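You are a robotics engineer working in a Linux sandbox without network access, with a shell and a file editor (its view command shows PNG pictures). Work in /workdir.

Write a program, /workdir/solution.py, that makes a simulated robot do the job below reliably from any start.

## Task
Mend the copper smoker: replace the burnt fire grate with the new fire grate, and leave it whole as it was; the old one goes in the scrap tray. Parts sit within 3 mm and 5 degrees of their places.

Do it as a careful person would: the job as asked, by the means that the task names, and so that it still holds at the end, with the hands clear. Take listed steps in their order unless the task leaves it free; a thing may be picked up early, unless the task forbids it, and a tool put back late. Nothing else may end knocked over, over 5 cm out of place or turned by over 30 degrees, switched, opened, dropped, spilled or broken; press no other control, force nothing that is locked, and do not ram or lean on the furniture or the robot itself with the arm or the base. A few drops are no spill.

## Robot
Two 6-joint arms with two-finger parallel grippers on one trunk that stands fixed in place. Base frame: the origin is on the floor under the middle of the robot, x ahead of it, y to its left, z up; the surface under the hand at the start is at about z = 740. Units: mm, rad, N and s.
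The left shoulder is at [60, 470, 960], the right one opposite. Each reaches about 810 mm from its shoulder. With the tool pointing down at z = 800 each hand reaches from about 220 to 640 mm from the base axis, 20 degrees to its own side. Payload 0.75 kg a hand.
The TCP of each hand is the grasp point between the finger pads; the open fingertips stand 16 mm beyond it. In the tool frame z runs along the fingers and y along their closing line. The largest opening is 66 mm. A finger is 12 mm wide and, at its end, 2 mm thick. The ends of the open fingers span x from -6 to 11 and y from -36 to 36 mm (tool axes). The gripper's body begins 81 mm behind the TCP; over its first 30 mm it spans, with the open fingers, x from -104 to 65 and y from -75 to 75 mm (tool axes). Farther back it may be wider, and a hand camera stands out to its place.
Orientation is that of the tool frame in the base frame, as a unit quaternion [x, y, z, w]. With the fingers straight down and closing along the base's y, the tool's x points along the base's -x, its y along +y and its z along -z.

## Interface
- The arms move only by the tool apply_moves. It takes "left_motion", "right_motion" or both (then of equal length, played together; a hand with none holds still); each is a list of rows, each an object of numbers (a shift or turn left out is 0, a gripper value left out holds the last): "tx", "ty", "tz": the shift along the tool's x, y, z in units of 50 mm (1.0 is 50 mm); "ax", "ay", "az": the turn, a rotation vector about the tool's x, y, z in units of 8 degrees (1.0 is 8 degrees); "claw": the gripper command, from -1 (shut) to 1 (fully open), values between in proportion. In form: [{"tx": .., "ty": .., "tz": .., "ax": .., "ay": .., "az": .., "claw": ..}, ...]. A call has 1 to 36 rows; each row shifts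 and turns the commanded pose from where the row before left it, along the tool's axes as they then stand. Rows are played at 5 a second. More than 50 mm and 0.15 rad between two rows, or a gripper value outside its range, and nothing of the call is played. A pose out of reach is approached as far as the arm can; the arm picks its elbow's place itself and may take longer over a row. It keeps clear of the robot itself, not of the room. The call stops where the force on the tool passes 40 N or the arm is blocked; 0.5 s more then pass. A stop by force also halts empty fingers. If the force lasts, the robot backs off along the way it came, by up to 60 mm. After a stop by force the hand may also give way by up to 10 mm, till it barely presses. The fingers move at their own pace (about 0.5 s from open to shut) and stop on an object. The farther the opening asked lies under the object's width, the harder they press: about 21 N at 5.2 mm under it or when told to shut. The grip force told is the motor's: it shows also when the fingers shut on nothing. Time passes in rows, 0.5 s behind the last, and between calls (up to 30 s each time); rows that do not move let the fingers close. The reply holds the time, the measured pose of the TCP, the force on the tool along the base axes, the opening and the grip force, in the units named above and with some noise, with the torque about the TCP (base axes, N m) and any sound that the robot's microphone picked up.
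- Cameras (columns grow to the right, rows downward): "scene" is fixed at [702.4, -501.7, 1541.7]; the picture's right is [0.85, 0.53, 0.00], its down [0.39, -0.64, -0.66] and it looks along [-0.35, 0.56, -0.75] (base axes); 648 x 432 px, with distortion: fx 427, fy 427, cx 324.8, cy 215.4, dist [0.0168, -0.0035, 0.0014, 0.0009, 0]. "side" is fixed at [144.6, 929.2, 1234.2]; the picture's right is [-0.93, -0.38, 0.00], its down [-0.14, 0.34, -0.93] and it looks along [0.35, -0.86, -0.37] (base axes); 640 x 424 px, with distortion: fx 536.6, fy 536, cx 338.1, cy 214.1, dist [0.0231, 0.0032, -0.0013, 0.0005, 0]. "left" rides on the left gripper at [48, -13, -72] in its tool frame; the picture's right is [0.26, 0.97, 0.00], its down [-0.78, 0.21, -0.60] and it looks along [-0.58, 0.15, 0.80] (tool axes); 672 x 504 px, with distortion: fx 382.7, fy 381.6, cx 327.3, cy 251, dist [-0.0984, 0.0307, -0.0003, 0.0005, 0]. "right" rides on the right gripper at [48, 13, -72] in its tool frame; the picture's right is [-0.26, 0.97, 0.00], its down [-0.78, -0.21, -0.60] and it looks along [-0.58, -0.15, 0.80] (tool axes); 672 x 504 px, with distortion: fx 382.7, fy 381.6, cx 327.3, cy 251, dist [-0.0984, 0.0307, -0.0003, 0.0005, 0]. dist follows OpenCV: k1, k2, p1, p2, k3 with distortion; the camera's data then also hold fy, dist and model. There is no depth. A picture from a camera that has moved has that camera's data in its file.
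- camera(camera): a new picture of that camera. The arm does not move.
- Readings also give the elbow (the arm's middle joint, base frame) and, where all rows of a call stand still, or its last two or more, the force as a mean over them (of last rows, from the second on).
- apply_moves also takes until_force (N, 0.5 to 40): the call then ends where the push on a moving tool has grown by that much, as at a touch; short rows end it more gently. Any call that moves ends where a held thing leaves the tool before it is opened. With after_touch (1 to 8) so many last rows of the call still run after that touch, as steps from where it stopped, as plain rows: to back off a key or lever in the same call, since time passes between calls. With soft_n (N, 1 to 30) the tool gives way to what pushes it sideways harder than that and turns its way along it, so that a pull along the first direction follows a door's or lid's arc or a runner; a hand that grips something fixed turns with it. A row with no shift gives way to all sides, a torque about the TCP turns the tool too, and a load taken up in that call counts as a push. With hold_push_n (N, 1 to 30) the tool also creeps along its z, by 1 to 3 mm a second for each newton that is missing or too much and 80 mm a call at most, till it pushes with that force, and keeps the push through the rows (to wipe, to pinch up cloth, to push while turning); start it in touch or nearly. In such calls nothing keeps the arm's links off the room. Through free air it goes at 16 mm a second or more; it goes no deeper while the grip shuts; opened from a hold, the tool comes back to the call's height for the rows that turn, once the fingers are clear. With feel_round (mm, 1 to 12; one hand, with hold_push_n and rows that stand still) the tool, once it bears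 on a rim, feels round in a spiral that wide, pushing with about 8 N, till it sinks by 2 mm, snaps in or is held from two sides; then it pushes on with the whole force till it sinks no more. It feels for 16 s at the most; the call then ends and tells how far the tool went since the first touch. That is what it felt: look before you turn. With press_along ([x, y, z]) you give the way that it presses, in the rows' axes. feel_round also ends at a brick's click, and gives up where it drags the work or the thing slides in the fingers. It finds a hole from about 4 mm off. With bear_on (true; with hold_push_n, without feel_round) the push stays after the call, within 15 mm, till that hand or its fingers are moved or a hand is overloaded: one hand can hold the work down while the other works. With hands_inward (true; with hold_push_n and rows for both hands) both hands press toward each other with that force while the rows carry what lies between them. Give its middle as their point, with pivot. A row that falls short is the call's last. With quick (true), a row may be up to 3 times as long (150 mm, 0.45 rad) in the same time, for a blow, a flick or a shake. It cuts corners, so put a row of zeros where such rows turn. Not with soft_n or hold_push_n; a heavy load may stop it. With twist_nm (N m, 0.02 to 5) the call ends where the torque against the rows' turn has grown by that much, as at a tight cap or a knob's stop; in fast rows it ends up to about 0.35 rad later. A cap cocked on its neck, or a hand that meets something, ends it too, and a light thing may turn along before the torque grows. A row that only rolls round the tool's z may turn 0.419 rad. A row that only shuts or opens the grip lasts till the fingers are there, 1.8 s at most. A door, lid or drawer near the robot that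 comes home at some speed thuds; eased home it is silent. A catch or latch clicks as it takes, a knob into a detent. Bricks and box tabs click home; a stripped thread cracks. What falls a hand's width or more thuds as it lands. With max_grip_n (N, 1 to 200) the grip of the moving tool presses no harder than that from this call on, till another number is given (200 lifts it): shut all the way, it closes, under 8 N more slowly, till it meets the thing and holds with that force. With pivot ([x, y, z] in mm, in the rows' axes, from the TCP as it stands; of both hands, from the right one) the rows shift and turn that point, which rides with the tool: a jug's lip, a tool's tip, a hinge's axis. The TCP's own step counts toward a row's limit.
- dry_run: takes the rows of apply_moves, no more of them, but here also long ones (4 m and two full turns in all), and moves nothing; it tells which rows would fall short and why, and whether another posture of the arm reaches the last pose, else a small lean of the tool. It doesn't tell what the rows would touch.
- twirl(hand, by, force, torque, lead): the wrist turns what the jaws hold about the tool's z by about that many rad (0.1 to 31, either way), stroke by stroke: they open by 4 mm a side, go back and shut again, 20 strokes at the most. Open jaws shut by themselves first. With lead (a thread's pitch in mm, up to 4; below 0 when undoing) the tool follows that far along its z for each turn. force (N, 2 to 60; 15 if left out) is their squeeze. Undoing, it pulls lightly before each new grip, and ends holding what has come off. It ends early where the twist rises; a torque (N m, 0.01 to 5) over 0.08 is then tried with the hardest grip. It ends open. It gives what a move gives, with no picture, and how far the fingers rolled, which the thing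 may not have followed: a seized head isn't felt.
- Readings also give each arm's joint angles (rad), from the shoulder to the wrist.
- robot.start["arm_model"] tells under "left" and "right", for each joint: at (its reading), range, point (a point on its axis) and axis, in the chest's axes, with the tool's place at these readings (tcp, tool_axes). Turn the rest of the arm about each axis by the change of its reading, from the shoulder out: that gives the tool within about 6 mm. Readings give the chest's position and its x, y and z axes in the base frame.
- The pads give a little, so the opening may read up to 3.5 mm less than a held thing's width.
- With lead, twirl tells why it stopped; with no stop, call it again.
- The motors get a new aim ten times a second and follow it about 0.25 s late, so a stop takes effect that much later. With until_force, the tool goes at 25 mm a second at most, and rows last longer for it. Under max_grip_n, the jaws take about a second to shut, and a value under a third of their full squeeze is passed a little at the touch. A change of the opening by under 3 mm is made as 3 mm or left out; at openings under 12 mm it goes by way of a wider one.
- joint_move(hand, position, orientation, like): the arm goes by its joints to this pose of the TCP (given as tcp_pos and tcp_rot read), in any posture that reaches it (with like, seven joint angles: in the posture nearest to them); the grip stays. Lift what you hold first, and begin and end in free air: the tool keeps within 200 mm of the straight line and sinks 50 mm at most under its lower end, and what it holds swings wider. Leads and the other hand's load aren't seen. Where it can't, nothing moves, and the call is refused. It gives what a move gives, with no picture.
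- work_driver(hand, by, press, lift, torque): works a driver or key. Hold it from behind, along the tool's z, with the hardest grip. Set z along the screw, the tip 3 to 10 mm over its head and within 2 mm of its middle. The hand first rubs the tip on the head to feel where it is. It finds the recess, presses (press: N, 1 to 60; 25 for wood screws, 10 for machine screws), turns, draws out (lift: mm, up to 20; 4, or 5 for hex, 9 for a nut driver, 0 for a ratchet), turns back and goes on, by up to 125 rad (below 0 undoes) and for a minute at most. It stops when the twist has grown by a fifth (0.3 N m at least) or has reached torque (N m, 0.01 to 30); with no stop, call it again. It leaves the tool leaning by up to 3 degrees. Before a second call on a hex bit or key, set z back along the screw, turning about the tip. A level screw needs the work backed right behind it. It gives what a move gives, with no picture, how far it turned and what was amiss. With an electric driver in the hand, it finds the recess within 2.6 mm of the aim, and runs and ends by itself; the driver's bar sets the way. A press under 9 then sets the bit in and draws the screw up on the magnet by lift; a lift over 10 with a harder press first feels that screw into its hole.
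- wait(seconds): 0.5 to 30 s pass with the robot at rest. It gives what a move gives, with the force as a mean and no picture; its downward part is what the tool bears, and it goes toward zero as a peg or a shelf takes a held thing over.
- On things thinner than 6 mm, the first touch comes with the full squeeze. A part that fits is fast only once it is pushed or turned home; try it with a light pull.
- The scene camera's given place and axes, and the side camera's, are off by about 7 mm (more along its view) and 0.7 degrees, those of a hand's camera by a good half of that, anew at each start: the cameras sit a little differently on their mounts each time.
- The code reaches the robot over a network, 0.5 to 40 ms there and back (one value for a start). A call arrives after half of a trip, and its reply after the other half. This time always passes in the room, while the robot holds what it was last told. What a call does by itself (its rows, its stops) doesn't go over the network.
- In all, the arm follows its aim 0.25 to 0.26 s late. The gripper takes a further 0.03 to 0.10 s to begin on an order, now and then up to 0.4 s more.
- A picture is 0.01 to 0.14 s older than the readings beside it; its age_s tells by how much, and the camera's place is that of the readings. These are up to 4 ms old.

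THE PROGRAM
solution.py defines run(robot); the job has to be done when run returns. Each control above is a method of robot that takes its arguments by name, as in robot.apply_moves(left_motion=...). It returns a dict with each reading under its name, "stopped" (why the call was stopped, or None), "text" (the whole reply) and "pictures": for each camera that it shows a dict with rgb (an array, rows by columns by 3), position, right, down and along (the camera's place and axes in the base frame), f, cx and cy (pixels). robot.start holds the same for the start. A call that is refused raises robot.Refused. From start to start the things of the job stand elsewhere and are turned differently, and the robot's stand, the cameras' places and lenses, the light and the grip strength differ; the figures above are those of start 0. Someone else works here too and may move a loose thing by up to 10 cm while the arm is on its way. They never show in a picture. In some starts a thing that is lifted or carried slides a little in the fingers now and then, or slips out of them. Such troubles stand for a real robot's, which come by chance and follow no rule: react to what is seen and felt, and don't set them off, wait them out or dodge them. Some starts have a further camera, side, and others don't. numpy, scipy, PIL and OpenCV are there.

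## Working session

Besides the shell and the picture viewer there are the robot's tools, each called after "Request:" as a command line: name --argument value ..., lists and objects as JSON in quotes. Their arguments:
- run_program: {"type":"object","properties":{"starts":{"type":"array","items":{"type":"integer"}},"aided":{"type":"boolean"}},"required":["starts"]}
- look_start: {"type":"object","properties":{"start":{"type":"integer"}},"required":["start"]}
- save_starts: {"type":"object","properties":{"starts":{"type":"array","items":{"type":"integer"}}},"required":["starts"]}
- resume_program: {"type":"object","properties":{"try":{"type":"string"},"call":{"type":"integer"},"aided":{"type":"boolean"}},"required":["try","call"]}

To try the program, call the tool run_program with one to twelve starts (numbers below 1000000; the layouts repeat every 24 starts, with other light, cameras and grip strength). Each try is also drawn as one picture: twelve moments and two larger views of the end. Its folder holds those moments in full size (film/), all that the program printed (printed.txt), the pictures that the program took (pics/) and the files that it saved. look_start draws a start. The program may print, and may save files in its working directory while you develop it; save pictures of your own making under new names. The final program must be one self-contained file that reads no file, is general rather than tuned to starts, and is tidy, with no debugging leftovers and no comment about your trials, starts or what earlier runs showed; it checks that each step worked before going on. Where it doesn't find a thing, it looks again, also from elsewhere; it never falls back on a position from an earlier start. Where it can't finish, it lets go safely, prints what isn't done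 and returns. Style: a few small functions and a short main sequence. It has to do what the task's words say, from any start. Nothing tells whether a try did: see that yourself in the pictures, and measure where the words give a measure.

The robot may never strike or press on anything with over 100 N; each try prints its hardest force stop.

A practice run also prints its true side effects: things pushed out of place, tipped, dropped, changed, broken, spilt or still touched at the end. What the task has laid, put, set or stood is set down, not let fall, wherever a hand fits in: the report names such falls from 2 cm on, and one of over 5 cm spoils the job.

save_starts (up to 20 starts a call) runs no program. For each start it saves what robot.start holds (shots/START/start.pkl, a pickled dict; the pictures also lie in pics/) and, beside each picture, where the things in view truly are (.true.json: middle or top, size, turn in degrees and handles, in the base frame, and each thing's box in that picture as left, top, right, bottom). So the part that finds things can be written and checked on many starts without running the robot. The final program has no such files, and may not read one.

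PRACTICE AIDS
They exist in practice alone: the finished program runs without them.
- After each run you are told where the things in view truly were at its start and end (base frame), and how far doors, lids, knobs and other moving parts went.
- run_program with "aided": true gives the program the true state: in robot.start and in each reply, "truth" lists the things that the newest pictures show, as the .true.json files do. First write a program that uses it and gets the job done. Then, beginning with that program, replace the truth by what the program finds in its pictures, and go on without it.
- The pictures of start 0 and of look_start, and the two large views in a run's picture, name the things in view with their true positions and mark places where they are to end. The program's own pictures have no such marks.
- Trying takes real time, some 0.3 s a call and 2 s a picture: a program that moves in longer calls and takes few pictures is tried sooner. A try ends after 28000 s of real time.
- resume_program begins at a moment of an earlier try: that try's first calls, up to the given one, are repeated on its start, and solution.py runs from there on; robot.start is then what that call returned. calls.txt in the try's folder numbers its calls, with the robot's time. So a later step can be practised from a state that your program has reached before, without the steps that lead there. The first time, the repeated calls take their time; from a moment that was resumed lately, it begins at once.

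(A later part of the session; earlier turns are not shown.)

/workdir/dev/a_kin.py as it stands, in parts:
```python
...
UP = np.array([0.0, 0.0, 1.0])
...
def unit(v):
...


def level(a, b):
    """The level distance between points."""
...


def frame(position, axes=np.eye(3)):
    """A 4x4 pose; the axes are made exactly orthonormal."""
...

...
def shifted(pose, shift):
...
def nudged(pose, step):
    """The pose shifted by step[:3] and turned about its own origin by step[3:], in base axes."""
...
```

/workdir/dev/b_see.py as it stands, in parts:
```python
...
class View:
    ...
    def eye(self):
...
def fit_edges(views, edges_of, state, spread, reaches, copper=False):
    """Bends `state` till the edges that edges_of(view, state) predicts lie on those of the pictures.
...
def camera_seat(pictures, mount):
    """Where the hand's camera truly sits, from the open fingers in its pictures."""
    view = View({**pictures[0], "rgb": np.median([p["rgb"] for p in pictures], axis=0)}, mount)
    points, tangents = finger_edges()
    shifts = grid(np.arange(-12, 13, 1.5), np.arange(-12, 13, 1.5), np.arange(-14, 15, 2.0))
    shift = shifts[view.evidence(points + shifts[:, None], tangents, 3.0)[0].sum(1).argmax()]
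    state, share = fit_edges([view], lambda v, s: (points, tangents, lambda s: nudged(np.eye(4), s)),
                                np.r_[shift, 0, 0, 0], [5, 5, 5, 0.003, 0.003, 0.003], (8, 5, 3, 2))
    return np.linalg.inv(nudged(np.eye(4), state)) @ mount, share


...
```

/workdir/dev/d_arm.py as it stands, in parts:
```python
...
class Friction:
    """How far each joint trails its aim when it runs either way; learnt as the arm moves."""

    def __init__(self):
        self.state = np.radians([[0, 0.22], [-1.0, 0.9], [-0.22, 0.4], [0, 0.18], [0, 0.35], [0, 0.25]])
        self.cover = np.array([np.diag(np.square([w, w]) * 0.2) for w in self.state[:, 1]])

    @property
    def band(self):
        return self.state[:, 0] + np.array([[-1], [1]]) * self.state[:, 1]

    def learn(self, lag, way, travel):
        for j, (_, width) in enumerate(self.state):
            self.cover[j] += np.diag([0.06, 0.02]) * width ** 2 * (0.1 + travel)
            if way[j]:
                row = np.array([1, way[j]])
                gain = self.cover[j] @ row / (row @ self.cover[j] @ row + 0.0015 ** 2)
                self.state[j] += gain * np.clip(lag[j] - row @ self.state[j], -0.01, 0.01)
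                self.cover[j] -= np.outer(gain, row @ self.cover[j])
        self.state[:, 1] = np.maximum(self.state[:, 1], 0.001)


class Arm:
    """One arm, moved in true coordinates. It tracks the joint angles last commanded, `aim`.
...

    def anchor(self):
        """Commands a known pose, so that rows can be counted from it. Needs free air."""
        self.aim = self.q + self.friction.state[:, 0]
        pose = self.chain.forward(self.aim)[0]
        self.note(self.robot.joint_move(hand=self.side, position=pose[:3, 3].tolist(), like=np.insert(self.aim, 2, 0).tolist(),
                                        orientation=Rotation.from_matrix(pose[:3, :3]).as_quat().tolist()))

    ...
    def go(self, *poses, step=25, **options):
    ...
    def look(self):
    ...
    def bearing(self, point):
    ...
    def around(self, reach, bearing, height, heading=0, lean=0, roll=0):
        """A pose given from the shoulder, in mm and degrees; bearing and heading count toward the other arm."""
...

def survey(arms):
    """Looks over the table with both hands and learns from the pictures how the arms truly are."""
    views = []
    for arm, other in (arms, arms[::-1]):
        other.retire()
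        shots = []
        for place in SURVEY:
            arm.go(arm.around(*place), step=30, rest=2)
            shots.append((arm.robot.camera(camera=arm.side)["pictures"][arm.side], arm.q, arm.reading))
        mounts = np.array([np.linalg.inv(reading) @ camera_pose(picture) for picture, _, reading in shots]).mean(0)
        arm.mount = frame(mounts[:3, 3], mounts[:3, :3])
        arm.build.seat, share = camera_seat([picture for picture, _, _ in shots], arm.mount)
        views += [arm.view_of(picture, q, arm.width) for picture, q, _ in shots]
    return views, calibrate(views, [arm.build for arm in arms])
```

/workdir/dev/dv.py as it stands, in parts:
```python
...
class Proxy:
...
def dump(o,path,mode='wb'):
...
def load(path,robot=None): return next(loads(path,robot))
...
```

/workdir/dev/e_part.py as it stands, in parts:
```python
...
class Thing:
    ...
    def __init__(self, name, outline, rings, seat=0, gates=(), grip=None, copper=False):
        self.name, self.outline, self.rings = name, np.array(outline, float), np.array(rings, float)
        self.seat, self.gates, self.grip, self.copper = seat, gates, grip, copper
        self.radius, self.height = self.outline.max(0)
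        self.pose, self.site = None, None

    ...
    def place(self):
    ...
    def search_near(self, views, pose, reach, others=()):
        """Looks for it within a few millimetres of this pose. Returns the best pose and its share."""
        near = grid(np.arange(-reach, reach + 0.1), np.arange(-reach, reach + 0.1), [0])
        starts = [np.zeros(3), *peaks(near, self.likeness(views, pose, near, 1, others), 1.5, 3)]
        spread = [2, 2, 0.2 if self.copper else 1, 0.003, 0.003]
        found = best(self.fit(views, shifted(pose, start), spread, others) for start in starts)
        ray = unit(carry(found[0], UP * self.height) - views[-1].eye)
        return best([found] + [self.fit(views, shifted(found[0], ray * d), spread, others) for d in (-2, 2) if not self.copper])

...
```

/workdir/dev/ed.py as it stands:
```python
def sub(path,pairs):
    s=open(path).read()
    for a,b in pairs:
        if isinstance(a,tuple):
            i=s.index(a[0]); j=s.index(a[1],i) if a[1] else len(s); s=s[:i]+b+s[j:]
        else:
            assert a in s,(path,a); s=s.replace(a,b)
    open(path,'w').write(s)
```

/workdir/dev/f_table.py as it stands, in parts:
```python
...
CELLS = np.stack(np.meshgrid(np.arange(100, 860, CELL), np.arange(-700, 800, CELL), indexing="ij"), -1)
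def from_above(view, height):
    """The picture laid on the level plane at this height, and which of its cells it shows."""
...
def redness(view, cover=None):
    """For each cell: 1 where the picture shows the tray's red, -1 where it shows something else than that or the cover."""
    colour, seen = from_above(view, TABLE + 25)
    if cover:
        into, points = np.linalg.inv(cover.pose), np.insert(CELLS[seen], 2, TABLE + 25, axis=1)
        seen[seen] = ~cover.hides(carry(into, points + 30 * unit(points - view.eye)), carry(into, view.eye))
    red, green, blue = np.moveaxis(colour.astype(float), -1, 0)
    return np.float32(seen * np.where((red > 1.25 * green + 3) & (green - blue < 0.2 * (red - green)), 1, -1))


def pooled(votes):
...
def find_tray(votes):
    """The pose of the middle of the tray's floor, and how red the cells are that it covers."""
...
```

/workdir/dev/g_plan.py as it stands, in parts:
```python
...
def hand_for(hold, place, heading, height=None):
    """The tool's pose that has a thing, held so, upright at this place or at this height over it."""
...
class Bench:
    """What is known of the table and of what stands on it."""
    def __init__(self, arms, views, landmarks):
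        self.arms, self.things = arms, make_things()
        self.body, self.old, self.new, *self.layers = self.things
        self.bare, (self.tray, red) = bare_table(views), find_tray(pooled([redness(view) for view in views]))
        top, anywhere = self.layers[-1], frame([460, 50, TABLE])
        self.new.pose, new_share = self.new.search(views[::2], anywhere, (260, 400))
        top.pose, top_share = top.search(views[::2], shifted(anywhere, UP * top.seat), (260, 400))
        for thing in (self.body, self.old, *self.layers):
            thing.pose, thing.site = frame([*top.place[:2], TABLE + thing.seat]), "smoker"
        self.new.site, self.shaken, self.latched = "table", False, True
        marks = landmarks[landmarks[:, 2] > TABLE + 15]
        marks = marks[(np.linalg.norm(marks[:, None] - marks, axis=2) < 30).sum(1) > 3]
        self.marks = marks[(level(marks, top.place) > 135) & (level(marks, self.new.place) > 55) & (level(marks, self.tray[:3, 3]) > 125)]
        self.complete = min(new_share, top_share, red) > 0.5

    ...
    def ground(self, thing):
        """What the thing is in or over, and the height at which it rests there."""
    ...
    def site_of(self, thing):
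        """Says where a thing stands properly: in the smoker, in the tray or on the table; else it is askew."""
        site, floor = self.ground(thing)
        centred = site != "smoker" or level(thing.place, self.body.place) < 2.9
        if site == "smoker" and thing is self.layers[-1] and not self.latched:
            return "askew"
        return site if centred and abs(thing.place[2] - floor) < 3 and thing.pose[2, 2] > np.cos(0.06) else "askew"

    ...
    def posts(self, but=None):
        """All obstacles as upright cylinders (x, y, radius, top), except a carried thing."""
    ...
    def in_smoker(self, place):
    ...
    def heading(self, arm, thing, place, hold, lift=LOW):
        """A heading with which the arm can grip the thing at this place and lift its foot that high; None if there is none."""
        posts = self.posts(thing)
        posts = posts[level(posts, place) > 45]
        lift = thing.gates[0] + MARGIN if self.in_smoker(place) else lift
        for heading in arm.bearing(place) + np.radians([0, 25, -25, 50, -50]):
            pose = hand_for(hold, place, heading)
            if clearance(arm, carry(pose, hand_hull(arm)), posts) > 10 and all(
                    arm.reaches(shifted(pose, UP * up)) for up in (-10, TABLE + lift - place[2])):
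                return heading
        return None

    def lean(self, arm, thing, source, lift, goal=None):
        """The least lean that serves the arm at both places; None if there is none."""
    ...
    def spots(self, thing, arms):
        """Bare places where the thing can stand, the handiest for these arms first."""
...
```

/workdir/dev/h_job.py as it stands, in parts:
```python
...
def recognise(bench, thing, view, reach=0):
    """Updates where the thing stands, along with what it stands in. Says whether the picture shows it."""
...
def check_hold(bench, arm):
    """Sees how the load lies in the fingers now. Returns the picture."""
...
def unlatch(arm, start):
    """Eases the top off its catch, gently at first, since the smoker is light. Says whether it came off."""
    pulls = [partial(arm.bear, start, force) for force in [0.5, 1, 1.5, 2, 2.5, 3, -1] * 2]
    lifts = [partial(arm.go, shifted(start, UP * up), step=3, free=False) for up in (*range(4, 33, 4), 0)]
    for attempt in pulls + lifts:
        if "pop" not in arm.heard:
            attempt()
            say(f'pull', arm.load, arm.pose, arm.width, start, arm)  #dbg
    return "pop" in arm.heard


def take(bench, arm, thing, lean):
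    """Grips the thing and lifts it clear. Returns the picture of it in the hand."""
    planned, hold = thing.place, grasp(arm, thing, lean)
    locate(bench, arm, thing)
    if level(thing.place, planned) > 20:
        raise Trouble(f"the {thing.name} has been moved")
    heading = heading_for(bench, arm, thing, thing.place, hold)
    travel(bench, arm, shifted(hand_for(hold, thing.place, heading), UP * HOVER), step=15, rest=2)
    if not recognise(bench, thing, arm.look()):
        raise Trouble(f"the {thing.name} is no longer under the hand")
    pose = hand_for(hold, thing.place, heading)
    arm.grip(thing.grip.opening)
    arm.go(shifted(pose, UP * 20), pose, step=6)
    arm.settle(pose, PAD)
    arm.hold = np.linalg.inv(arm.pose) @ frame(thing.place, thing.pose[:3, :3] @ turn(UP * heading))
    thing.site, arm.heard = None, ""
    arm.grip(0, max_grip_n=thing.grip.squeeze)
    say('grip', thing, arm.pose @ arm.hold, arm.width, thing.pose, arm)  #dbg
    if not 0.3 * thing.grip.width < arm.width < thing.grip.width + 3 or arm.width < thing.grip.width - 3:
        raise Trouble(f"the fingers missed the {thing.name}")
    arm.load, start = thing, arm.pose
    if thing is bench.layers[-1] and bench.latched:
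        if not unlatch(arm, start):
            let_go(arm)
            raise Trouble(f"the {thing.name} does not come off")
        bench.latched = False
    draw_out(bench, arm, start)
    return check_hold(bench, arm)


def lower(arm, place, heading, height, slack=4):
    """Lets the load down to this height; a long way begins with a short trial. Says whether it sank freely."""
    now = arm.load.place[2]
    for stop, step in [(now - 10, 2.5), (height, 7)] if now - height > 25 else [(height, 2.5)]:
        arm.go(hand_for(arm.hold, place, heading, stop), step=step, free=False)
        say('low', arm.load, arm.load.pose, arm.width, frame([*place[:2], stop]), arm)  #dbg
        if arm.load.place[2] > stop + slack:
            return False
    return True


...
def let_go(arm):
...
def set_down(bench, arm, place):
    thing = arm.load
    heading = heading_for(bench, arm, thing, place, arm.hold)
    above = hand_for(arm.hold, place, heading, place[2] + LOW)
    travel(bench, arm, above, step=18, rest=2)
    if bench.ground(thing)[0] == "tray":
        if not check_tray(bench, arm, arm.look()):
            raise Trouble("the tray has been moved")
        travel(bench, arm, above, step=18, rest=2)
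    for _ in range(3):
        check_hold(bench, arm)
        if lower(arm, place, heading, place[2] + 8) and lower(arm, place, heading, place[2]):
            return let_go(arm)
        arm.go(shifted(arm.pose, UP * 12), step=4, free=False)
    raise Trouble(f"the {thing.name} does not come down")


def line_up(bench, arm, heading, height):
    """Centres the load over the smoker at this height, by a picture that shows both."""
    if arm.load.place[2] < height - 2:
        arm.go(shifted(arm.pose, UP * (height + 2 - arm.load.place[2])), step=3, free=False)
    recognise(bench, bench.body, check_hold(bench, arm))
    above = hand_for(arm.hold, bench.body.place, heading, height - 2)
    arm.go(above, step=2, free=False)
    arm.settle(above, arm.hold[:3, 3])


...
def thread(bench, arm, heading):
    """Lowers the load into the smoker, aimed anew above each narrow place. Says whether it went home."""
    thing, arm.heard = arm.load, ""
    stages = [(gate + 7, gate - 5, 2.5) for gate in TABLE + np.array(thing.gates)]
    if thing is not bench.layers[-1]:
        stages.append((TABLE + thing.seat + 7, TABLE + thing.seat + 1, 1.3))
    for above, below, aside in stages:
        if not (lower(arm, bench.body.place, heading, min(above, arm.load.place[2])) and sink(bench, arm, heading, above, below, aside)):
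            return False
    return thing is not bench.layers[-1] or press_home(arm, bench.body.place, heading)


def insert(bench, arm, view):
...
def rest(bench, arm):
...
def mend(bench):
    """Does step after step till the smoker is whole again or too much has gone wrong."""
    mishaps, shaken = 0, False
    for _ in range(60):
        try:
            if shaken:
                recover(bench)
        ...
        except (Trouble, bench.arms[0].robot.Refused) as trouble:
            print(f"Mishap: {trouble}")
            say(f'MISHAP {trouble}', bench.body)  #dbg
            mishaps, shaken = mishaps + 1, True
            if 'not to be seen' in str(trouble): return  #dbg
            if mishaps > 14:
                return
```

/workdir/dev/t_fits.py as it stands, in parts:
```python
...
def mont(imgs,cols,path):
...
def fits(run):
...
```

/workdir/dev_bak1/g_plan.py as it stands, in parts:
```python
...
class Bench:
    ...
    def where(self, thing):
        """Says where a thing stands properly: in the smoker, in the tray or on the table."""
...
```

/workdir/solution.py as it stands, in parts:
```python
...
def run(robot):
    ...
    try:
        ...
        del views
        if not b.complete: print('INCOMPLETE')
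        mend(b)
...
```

```bash
cd /workdir/dev; cat > /tmp/e.py <<'E'
from ed import sub
sub('f_table.py',[('''    red, green, blue = np.moveaxis(colour.astype(float), -1, 0)
    return np.float32(seen * np.where((red > 1.25 * green + 3) &''','''    fingers = np.median(view.rgb[view.free < 0.5], axis=0)
    red, green, blue = np.moveaxis(colour / (fingers + 0.1), -1, 0)
    return np.float32(seen * np.where((red > 1.28 * green) &''')])
sub('e_part.py',[('''np.arange(-reach, reach + 0.1), [0])
        starts = [np.zeros(3)''','''np.arange(-reach, reach + 0.1), [0] if self.copper else [-2.5, 0, 2.5])
        starts = [np.zeros(3)'''),
('self.pose, self.site = None, None','self.pose, self.site, self.tries = None, None, 0')])
sub('g_plan.py',[('level(thing.place, self.body.place) < 2.9','level(thing.place, self.body.place) < 1.9 + 0.4 * max(thing.tries, 1)'),
('abs(thing.place[2] - floor) < 3','abs(thing.place[2] - floor) < 5.5'),
('''        self.complete =''','''        beside = (np.abs(level(CELLS, top.place) - 80) < 20) & (self.bare == 0) & (level(CELLS, self.new.place) > 45)
        self.bellows = np.arctan2(*unit(CELLS[beside] - top.place[:2]).sum(0)[::-1])
        self.complete ='''),
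('''        """A heading with which the arm can grip the thing at this place and lift its foot that high; None if there is none."""''',
'''        """A heading with which the arm can grip the thing at this place and lift its foot that high; None if there is none.

        On the latched top the fingers close along the bellows if they can, so that a pull does not tip the smoker."""'''),
('''        for heading in arm.bearing(place) + np.radians([0, 25, -25, 50, -50]):
''','''        turns = list(np.radians([0, 25, -25, 50, -50]))
        if self.latched and thing is self.layers[-1] and self.in_smoker(place):
            turns.insert(0, (self.bellows - arm.bearing(place)) % np.pi - np.pi / 2)
        for heading in arm.bearing(place) + np.array(turns):
''')])
sub('h_job.py',[(('    lifts = [partial','    for attempt in pulls'),'''    tugs = [partial(arm.go, shifted(start, UP * up), step=100, free=False, quick=True) for up in (20, 30, 30, 45)]
    back = partial(arm.go, shifted(start, -UP), step=4, free=False)
'''),('for attempt in pulls + lifts:','for attempt in pulls + [move for tug in tugs for move in (tug, back)]:'),
('def lower(arm, place, heading, height, slack=4):','def lower(arm, place, heading, height, slack=4, free=False):'),
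('arm.go(hand_for(arm.hold, place, heading, stop), step=step, free=False)','arm.go(hand_for(arm.hold, place, heading, stop), step=step, free=free)'),
('lower(arm, place, heading, place[2] + 8) and','lower(arm, place, heading, place[2] + 8, free=True) and'),
('min(above, arm.load.place[2])) and','min(above, arm.load.place[2]), free=True) and'),
('''    recognise(bench, bench.body, check_hold(bench, arm))
    above''','''    recognise(bench, bench.body, check_hold(bench, arm) if height > TABLE + min(arm.load.gates) else arm.look())
    above'''),
('''            let_go(arm)
            bench.latched = thing''','''            let_go(arm)
            thing.tries += 1
            bench.latched = thing'''),
])
E
/workdir/py /tmp/e.py; cat > /tmp/a.py <<'E'
from t_fits import *
import glob,time
for f in fits('033_start53'):
    if f[-1] in (143,148,153):
        tag,th,p,sh,views,others,line=f; t0=time.time()
        q,s=th.search_near(views,frame([*th.place[:2],740]),6,others); print(p[:3,3],sh,q[:3,3],s,time.time()-t0)
for d in ('033_start52','033_start48','029_start47'):
    views,marks,truth=load(f'/workdir/runs/{d}/survey2.pkl'); tr,s=find_tray(pooled([redness(v) for v in views])); print(tr[:3,3],s,truth['scrap tray']['centre'])
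E
/workdir/py /tmp/a.py
```

```text
[302.59 560.04 738.33] 0.4161314194187087 [301.22 560.11 742.91] 0.8535269069246 0.1354050636291504
[300.35 559.9  738.2 ] 0.41035765201762503 [300.74 560.03 743.09] 0.8250198097726922 0.1183781623840332
[301.2  560.62 742.76] 0.7941746873584145 [300.99 560.53 743.  ] 0.8122228346844232 0.1126713752746582
[ 444. -272.  744.] 0.9234378 [433.0, -273.0, 757.0]
[ 436. -188.  744.] 0.92653763 [436.0, -190.0, 757.0]
[ 464. -356.  744.] 0.85640097 [458.0, -358.0, 757.0]
```

```bash
cd /workdir/dev; cat > /tmp/e.py <<'E'
from ed import sub
sub('d_arm.py',[('def survey(arms):','def survey(arms, rise=0):'),('arm.go(arm.around(*place), step=30, rest=2)','arm.go(shifted(arm.around(*place), UP * rise), step=30, rest=2)'),
('''        arm.build.seat, share = camera_seat(''','''        arm.build.seat = camera_seat(''')])
sub('b_see.py',[('''    state, share = fit_edges([view], lambda v, s: (points, tangents, lambda s: nudged(np.eye(4), s)),
                                np.r_[shift, 0, 0, 0], [5, 5, 5, 0.003, 0.003, 0.003], (8, 5, 3, 2))
    return np.linalg.inv(nudged(np.eye(4), state)) @ mount, share''','''    state, _ = fit_edges([view], lambda v, s: (points, tangents, lambda s: nudged(np.eye(4), s)),
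                         np.r_[shift, 0, 0, 0], [5, 5, 5, 0.003, 0.003, 0.003], (8, 5, 3, 2))
    return np.linalg.inv(nudged(np.eye(4), state)) @ mount''')])
sub('g_plan.py',[('self.new.site, self.shaken, self.latched = "table", False, True','self.new.site, self.shaken, self.latched, self.busy = "table", False, True, arms[0]')])
E
/workdir/py /tmp/e.py; cat > i_main.py <<'E'
from h_job import *


# ---------------------------------------------------------------- the job

def look_over(robot):
    """Surveys the table, from other heights too if need be. Returns the bench, or None if something is missing."""
    arms = [Arm(robot, side) for side in ("left", "right")]
    for rise in (0, 25, -12):
        try:
            bench = Bench(arms, *survey(arms, rise))
            if bench.complete:
                return bench
        except (Trouble, robot.Refused, ValueError, IndexError) as trouble:
            print(f"Mishap in the survey: {trouble}")
            for arm in arms:
                arm.anchor()
        print('INCOMPLETE')  #dbg
    return None


def clear_hands(bench):
    """Sets down what a hand still holds and takes both hands out of the way."""
    for arm in bench.arms * 2:
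        try:
            if arm.load:
                lower(arm, arm.load.place.copy(), arm.heading, bench.ground(arm.load)[1])
                let_go(arm)
            rest(bench, arm)
        except (Trouble, arm.robot.Refused) as trouble:
            print(f"Mishap: {trouble}")


def report(bench):
    places = [(bench.old, "tray")] + [(thing, "smoker") for thing in (bench.new, *bench.layers)]
    undone = [f"the {thing.name} is not in place in the {site}" for thing, site in places if thing.site != site]
    print("Not done: " + "; ".join(undone) + "." if undone else "Done: the smoker is whole, with its new grate, and the burnt one is in the tray.")


def run(robot):
    bench = look_over(robot)
    if bench is None:
        print("Not done: the smoker, the new grate and the scrap tray were not all found; nothing was moved.")
        return
    mend(bench)
    clear_hands(bench)
    report(bench)
E
cat > build.py <<'E'
import re
parts=['a_kin','b_see','c_cal','d_arm','e_part','f_table','g_plan','h_job','i_main']
DOC='''"""Mends the copper smoker: takes it apart, swaps its fire grate and puts it together again.

Both hands first look over the table; the pictures calibrate the arms and show where things are.
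Then one part after the other is found again, gripped, carried, set down and checked by a new picture.
The next move always follows from where the parts are seen to be, so mishaps are made good on the way.
"""
'''
imports={}; plain=set(); body=[]
for p in parts:
    lines=[]
    for l in open(f'/workdir/dev/{p}.py').read().split('\n'):
        if l.endswith('#dbg') or re.match(r'from [a-i]_\w+ import \*',l): continue
        m=re.match(r'from (\S+) import (.*)',l)
        if m: imports.setdefault(m[1],set()).update(m[2].split(', ')); continue
        if l.startswith('import '): plain.add(l); continue
        lines.append(l)
    body.append('\n'.join(lines).strip('\n'))
f=lambda ks:''.join(f'from {k} import {", ".join(sorted(imports[k]))}\n' for k in sorted(ks))
head=DOC+f(k for k in imports if not k.startswith('scipy'))+'\n'+''.join(l+'\n' for l in sorted(plain))+f(k for k in imports if k.startswith('scipy'))
src=head+'\n'+'\n\n\n'.join(body)+'\n'
compile(src,'solution.py','exec'); open('/workdir/final.py','w').write(src); print(len(src.split('\n')),'lines',len(src),'bytes; longest',max(map(len,src.split('\n'))))
E
cat > sol_run.py <<'E'
import sys; sys.path.insert(0,'/workdir/dev')
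import i_main, d_arm
from dv import *
import traceback
def run(robot):
    robot=Proxy(robot); survey=i_main.survey
    def logged(*a):
        r=survey(*a); dump((*r,robot.truth),'survey2.pkl'); return r
    i_main.survey=logged
    try: i_main.run(robot)
    except Exception: print(traceback.format_exc()[-500:])
    dump(d_arm.LOG,'LOG.pkl')
E
cat > /tmp/e.py <<'E'
from ed import sub
sub('d_arm.py',[('''    def anchor(self):''','''    @property
    def heading(self):
        """The way in which its load is turned."""
        return np.arctan2(*(self.pose @ self.hold)[1::-1, 0])

    def anchor(self):''')])
sub('h_job.py',[("            if 'not to be seen' in str(trouble): return  #dbg\n","            if 'not to be seen' in str(trouble): return  #dbg\n")])
E
/workdir/py /tmp/e.py; python3 build.py; cd ..; cp dev/sol_run.py solution.py; python3 -c "import final; print(final.run)"; python3 -m pyflakes final.py 2>&1 | head
```

```text
1434 lines 71892 bytes; longest 148
<function run at 0x7f5876bf0f40>
python3.13: No module named pyflakes
```

Request:
run_program --starts '[52,56,57,58,59,60,61,62]' --aided true

```text
start 52: the program ran to its end; ended at 797 s after 433 calls; force stops 0; side effects: none; picture: runs/038_start52/film.png
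truly, at the start (base frame, mm): copper smoker middle [406.0, 158.0, 807.0], turned 0.0 degrees; new fire grate middle [424.0, -2.0, 810.0], turned 3.0 degrees; spark screen middle [373.0, 158.0, 898.0], turned 0.0 degrees; smoker funnel top middle [373.0, 158.0, 905.0], turned 0.0 degrees; scrap tray top [433.0, -273.0, 744.0], turned -98.0 degrees; scrap tray middle [433.0, -273.0, 757.0], turned -98.0 degrees
truly, at the end (base frame, mm): copper smoker middle [404.0, 160.0, 807.0], turned -1.0 degrees; new fire grate middle [371.0, 160.0, 814.0], turned 9.0 degrees; fuel cartridge middle [371.0, 162.0, 829.0], turned 1.0 degrees; spark screen middle [370.0, 161.0, 898.0], turned 0.0 degrees; smoker funnel top middle [370.0, 160.0, 905.0], turned 47.0 degrees; burnt fire grate middle [436.0, -273.0, 814.0], turned -54.0 degrees; scrap tray top [433.0, -273.0, 744.0], turned -98.0 degrees; scrap tray middle [433.0, -273.0, 757.0], turned -98.0 degrees; smoker leaflet middle [676.0, 449.0, 873.0], turned -86.0 degrees
  !! 132 stopped in row 16 (left hand): the held thing left the tool; the commanded pose is now the measured one {} []
SLIP liner [377. 161. 854.] 291.0
Mishap: the liner slipped out of the fingers
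Done: the smoker is whole, with its new grate, and the burnt one is in the tray.

start 56: the program ran to its end; ended at 934 s after 541 calls; force stops 0; side effects: none; picture: runs/038_start56/film.png
truly, at the start (base frame, mm): copper smoker middle [393.0, 102.0, 807.0], turned 1.0 degrees; new fire grate middle [389.0, -124.0, 810.0], turned -93.0 degrees; spark screen middle [360.0, 101.0, 898.0], turned 1.0 degrees; smoker funnel top middle [360.0, 101.0, 905.0], turned 1.0 degrees; scrap tray top [530.0, -275.0, 744.0], turned -92.0 degrees; scrap tray middle [530.0, -275.0, 757.0], turned -92.0 degrees; smoker leaflet middle [629.0, 422.0, 873.0], turned -109.0 degrees
truly, at the end (base frame, mm): copper smoker middle [385.0, 107.0, 807.0], turned -8.0 degrees; new fire grate middle [351.0, 111.0, 814.0], turned -66.0 degrees; fuel cartridge middle [354.0, 111.0, 829.0], turned 0.0 degrees; spark screen middle [353.0, 112.0, 898.0], turned 1.0 degrees; smoker funnel top middle [352.0, 112.0, 905.0], turned 43.0 degrees; burnt fire grate middle [535.0, -276.0, 814.0], turned -54.0 degrees; scrap tray top [530.0, -275.0, 744.0], turned -92.0 degrees; smoker leaflet middle [629.0, 422.0, 873.0], turned -109.0 degrees; scrap tray middle [530.0, -275.0, 757.0], turned -92.0 degrees
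Mishap: the burnt grate is no longer under the hand
Mishap: the burnt grate has been moved
Mishap: the new grate does not go in
Done: the smoker is whole, with its new grate, and the burnt one is in the tray.

start 57: the program ran to its end; ended at 887 s after 521 calls; force stops 0; side effects: none; picture: runs/038_start57/film.png
truly, at the start (base frame, mm): copper smoker middle [477.0, 92.0, 807.0], turned -28.0 degrees; new fire grate middle [420.0, -101.0, 810.0], turned 51.0 degrees; smoker funnel top middle [447.0, 108.0, 905.0], turned -28.0 degrees; scrap tray top [459.0, -267.0, 744.0], turned -100.0 degrees; smoker leaflet middle [695.0, 280.0, 873.0], turned -89.0 degrees; scrap tray middle [459.0, -267.0, 757.0], turned -100.0 degrees
truly, at the end (base frame, mm): copper smoker middle [476.0, 93.0, 807.0], turned -27.0 degrees; new fire grate middle [446.0, 109.0, 814.0], turned 92.0 degrees; fuel cartridge middle [446.0, 110.0, 829.0], turned -27.0 degrees; spark screen middle [447.0, 108.0, 898.0], turned -28.0 degrees; smoker funnel top middle [446.0, 108.0, 905.0], turned 46.0 degrees; burnt fire grate middle [463.0, -268.0, 814.0], turned -88.0 degrees; scrap tray top [459.0, -267.0, 744.0], turned -100.0 degrees; scrap tray middle [459.0, -267.0, 757.0], turned -100.0 degrees
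Mishap: the liner is no longer under the hand
Mishap: the liner has been moved
Done: the smoker is whole, with its new grate, and the burnt one is in the tray.

start 58: the program ran to its end; ended at 804 s after 451 calls; force stops 0; side effects: none; picture: runs/038_start58/film.png
truly, at the start (base frame, mm): copper smoker middle [526.0, 95.0, 807.0], turned -11.0 degrees; new fire grate middle [310.0, -28.0, 810.0], turned -52.0 degrees; smoker funnel top middle [493.0, 102.0, 905.0], turned -11.0 degrees; scrap tray top [447.0, -269.0, 744.0], turned -95.0 degrees; scrap tray middle [447.0, -269.0, 757.0], turned -95.0 degrees
truly, at the end (base frame, mm): copper smoker middle [524.0, 98.0, 807.0], turned -12.0 degrees; new fire grate middle [493.0, 104.0, 814.0], turned -28.0 degrees; spark screen middle [493.0, 104.0, 898.0], turned -21.0 degrees; smoker funnel top middle [492.0, 104.0, 905.0], turned -12.0 degrees; burnt fire grate middle [448.0, -268.0, 814.0], turned -75.0 degrees; scrap tray top [447.0, -269.0, 744.0], turned -95.0 degrees; scrap tray middle [447.0, -269.0, 757.0], turned -95.0 degrees; smoker leaflet middle [697.0, 406.0, 873.0], turned -96.0 degrees
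Mishap: the spark screen is no longer under the hand
Mishap: the spark screen has been moved
Done: the smoker is whole, with its new grate, and the burnt one is in the tray.

start 59: the program ran to its end; ended at 749 s after 400 calls; force stops 0; side effects: none; picture: runs/038_start59/film.png
truly, at the start (base frame, mm): copper smoker middle [468.0, 89.0, 807.0], turned -23.0 degrees; new fire grate middle [460.0, -55.0, 810.0], turned -13.0 degrees; smoker funnel top middle [437.0, 102.0, 905.0], turned -23.0 degrees; scrap tray top [414.0, -223.0, 744.0], turned -75.0 degrees; scrap tray middle [414.0, -223.0, 757.0], turned -75.0 degrees; smoker leaflet middle [589.0, 505.0, 873.0], turned -107.0 degrees
truly, at the end (base frame, mm): copper smoker middle [467.0, 89.0, 807.0], turned -23.0 degrees; new fire grate middle [437.0, 103.0, 814.0], turned 27.0 degrees; fuel cartridge middle [438.0, 103.0, 829.0], turned -23.0 degrees; spark screen middle [438.0, 102.0, 898.0], turned -25.0 degrees; smoker funnel top middle [437.0, 102.0, 905.0], turned 43.0 degrees; burnt fire grate middle [413.0, -224.0, 814.0], turned -79.0 degrees; scrap tray top [414.0, -223.0, 744.0], turned -75.0 degrees; smoker leaflet middle [589.0, 505.0, 873.0], turned -107.0 degrees; scrap tray middle [414.0, -223.0, 757.0], turned -75.0 degrees
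Done: the smoker is whole, with its new grate, and the burnt one is in the tray.

start 60: the program ran to its end; ended at 359 s after 174 calls; force stops 0; side effects: none; picture: runs/038_start60/film.png
truly, at the start (base frame, mm): copper smoker middle [445.0, 57.0, 807.0], turned -49.0 degrees; new fire grate middle [615.0, 24.0, 810.0], turned 158.0 degrees; smoker funnel top middle [423.0, 82.0, 905.0], turned -49.0 degrees; scrap tray top [510.0, -170.0, 744.0], turned -114.0 degrees; scrap tray middle [510.0, -170.0, 757.0], turned -114.0 degrees
truly, at the end (base frame, mm): copper smoker middle [443.0, 58.0, 808.0], turned -49.0 degrees; new fire grate middle [615.0, 24.0, 810.0], turned 158.0 degrees; steel fire liner middle [406.0, 637.0, 796.0], turned 24.0 degrees; fuel cartridge middle [385.0, 276.0, 805.0], turned -33.0 degrees; spark screen middle [385.0, 517.0, 754.0], turned 6.0 degrees; smoker funnel top middle [404.0, 396.0, 797.0], turned 69.0 degrees; burnt fire grate middle [422.0, 83.0, 814.0], turned -49.0 degrees; scrap tray top [510.0, -170.0, 744.0], turned -114.0 degrees
Mishap: no arm can carry the burnt grate to the tray
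Mishap: no arm can carry the burnt grate to the tray
Mishap: no arm can carry the burnt grate to the tray
Mishap: no arm can carry the burnt grate to the tray
Mishap: no arm can carry the burnt grate to the tray
Mishap: no arm can carry the burnt grate to the tray
Mishap: no arm can carry the burnt grate to the tray
Mishap: no arm can carry the burnt grate to the tray
Mishap: no arm can carry the burnt grate to the tray
Mishap: no arm can carry the burnt grate to the tray
Mishap: no arm can carry the burnt grate to the tray
Mishap: no arm can carry the burnt grate to the tray
Mishap: no arm can carry the burnt grate to the tray
Mishap: no arm can carry the burnt grate to the tray
Mishap: no arm can carry the burnt grate to the tray
Not done: the burnt grate is not in place in the tray; the new grate is not in place in the smoker; the liner is not in place in the smoker; the fuel cartridge is not in place in the smoker; the spark screen is not in place in the smoker; the funnel top is not in place in the smoker.

start 61: the program ran to its end; ended at 693 s after 361 calls; force stops 0; side effects: none; picture: runs/038_start61/film.png
truly, at the start (base frame, mm): copper smoker middle [369.0, 215.0, 807.0], turned -23.0 degrees; new fire grate middle [359.0, -7.0, 810.0], turned 26.0 degrees; fuel cartridge middle [338.0, 228.0, 829.0], turned -23.0 degrees; spark screen middle [338.0, 228.0, 898.0], turned -23.0 degrees; smoker funnel top middle [338.0, 228.0, 905.0], turned -23.0 degrees; scrap tray top [477.0, -265.0, 744.0], turned -106.0 degrees; scrap tray middle [477.0, -265.0, 757.0], turned -106.0 degrees
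truly, at the end (base frame, mm): copper smoker middle [368.0, 216.0, 807.0], turned -23.0 degrees; new fire grate middle [337.0, 229.0, 814.0], turned 42.0 degrees; fuel cartridge middle [340.0, 229.0, 829.0], turned -24.0 degrees; spark screen middle [338.0, 229.0, 898.0], turned -24.0 degrees; smoker funnel top middle [338.0, 229.0, 905.0], turned 46.0 degrees; burnt fire grate middle [481.0, -268.0, 814.0], turned -92.0 degrees; scrap tray top [477.0, -265.0, 744.0], turned -106.0 degrees; scrap tray middle [477.0, -265.0, 757.0], turned -106.0 degrees; smoker leaflet middle [686.0, 265.0, 873.0], turned -81.0 degrees
Done: the smoker is whole, with its new grate, and the burnt one is in the tray.

start 62: the program ran to its end; ended at 865 s after 479 calls; force stops 0; side effects: none; picture: runs/038_start62/film.png
truly, at the start (base frame, mm): copper smoker middle [442.0, 125.0, 807.0], turned 25.0 degrees; new fire grate middle [391.0, -102.0, 810.0], turned 66.0 degrees; smoker funnel top middle [412.0, 110.0, 905.0], turned 25.0 degrees; scrap tray top [496.0, -255.0, 744.0], turned -86.0 degrees; scrap tray middle [496.0, -255.0, 757.0], turned -86.0 degrees
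truly, at the end (base frame, mm): copper smoker middle [428.0, 121.0, 807.0], turned 26.0 degrees; new fire grate middle [398.0, 108.0, 814.0], turned 105.0 degrees; steel fire liner middle [398.0, 108.0, 820.0], turned 31.0 degrees; fuel cartridge middle [398.0, 108.0, 829.0], turned 25.0 degrees; spark screen middle [398.0, 106.0, 898.0], turned 25.0 degrees; smoker funnel top middle [428.0, 251.0, 777.0], turned 61.0 degrees; burnt fire grate middle [499.0, -256.0, 814.0], turned -30.0 degrees; scrap tray top [496.0, -255.0, 744.0], turned -86.0 degrees; scrap tray middle [496.0, -255.0, 757.0], turned -86.0 degrees; smoker leaflet middle [690.0, 435.0, 873.0], turned -89.0 degrees
SLIP liner [406. 113. 892.] 282.6
Mishap: the liner slipped out of the fingers
  !! 143 stopped in row 11 (left hand): the held thing left the tool; the commanded pose is now the measured one {} []
SLIP liner [398. 110. 821.] 306.4
Mishap: the liner slipped out of the fingers
  !! 441 stopped in row 5 (left hand): the held thing left the tool; the commanded pose is now the measured one {} []
SLIP funnel top [326. 298. 856.] 806.5
Mishap: the funnel top slipped out of the fingers
  !! 458 stopped in row 7 (left hand): the held thing left the tool; the commanded pose is now the measured one {} []
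SLIP funnel top [309. 310. 789.] 829.8
Mishap: the funnel top slipped out of the fingers
Mishap: the funnel top is not to be seen
Not done: the funnel top is not in place in the smoker.
```

```bash
cd /workdir
ls runs/038_start60/*.pkl | tr '\n' ' '; cat > /tmp/a.py <<'E'
from t_fits import *
import glob
d='/workdir/runs/038_start60'
b=load(sorted(glob.glob(d+'/ck*.pkl'),key=lambda s:int(s.split('ck')[-1][:-4]))[-1])[2][0]
views,marks,truth=load(d+'/survey2.pkl')
im=np.uint8(np.clip(b.bare*4,0,255)); im=np.dstack([im]*3); im=cv2.resize(im,None,fx=3,fy=3,interpolation=cv2.INTER_NEAREST)
f=lambda p:(int((p[1]+700)/4*3),int((p[0]-100)/4*3))
for x,y,r,z in b.posts(): cv2.circle(im,f((x,y)),int(r/4*3),(255,0,0),1)
for s in b.spots(b.old,b.arms): cv2.circle(im,f(s),2,(0,255,0),-1)
c=[from_above(v,TABLE) for v in views]; m=np.nanmedian(np.array([np.where(s[...,None],col,np.nan) for col,s in c]),0); m=cv2.resize(np.uint8(np.nan_to_num(m)),None,fx=3,fy=3)
mont([im[:480],m[:480]],1,'/workdir/v/b.png')
print([b.lean(a,b.old,b.old.place,HIGH) for a in b.arms])
E
./py /tmp/a.py 2>&1 | grep -v Warn
```

```text
runs/038_start60/FITS.pkl runs/038_start60/LOG.pkl runs/038_start60/ck122.pkl runs/038_start60/ck145.pkl runs/038_start60/ck147.pkl runs/038_start60/ck149.pkl runs/038_start60/ck151.pkl runs/038_start60/ck153.pkl runs/038_start60/ck155.pkl runs/038_start60/ck157.pkl runs/038_start60/ck159.pkl runs/038_start60/ck161.pkl runs/038_start60/ck163.pkl runs/038_start60/ck165.pkl runs/038_start60/ck167.pkl runs/038_start60/ck169.pkl runs/038_start60/ck171.pkl runs/038_start60/ck173.pkl runs/038_start60/ck52.pkl runs/038_start60/ck76.pkl runs/038_start60/ck98.pkl runs/038_start60/survey2.pkl   c=[from_above(v,TABLE) for v in views]; m=np.nanmedian(np.array([np.where(s[...,None],col,np.nan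) for col,s in c]),0); m=cv2.resize(np.uint8(np.nan_to_num(m)),None,fx=3,fy=3)
[np.float64(0.0), None]
```

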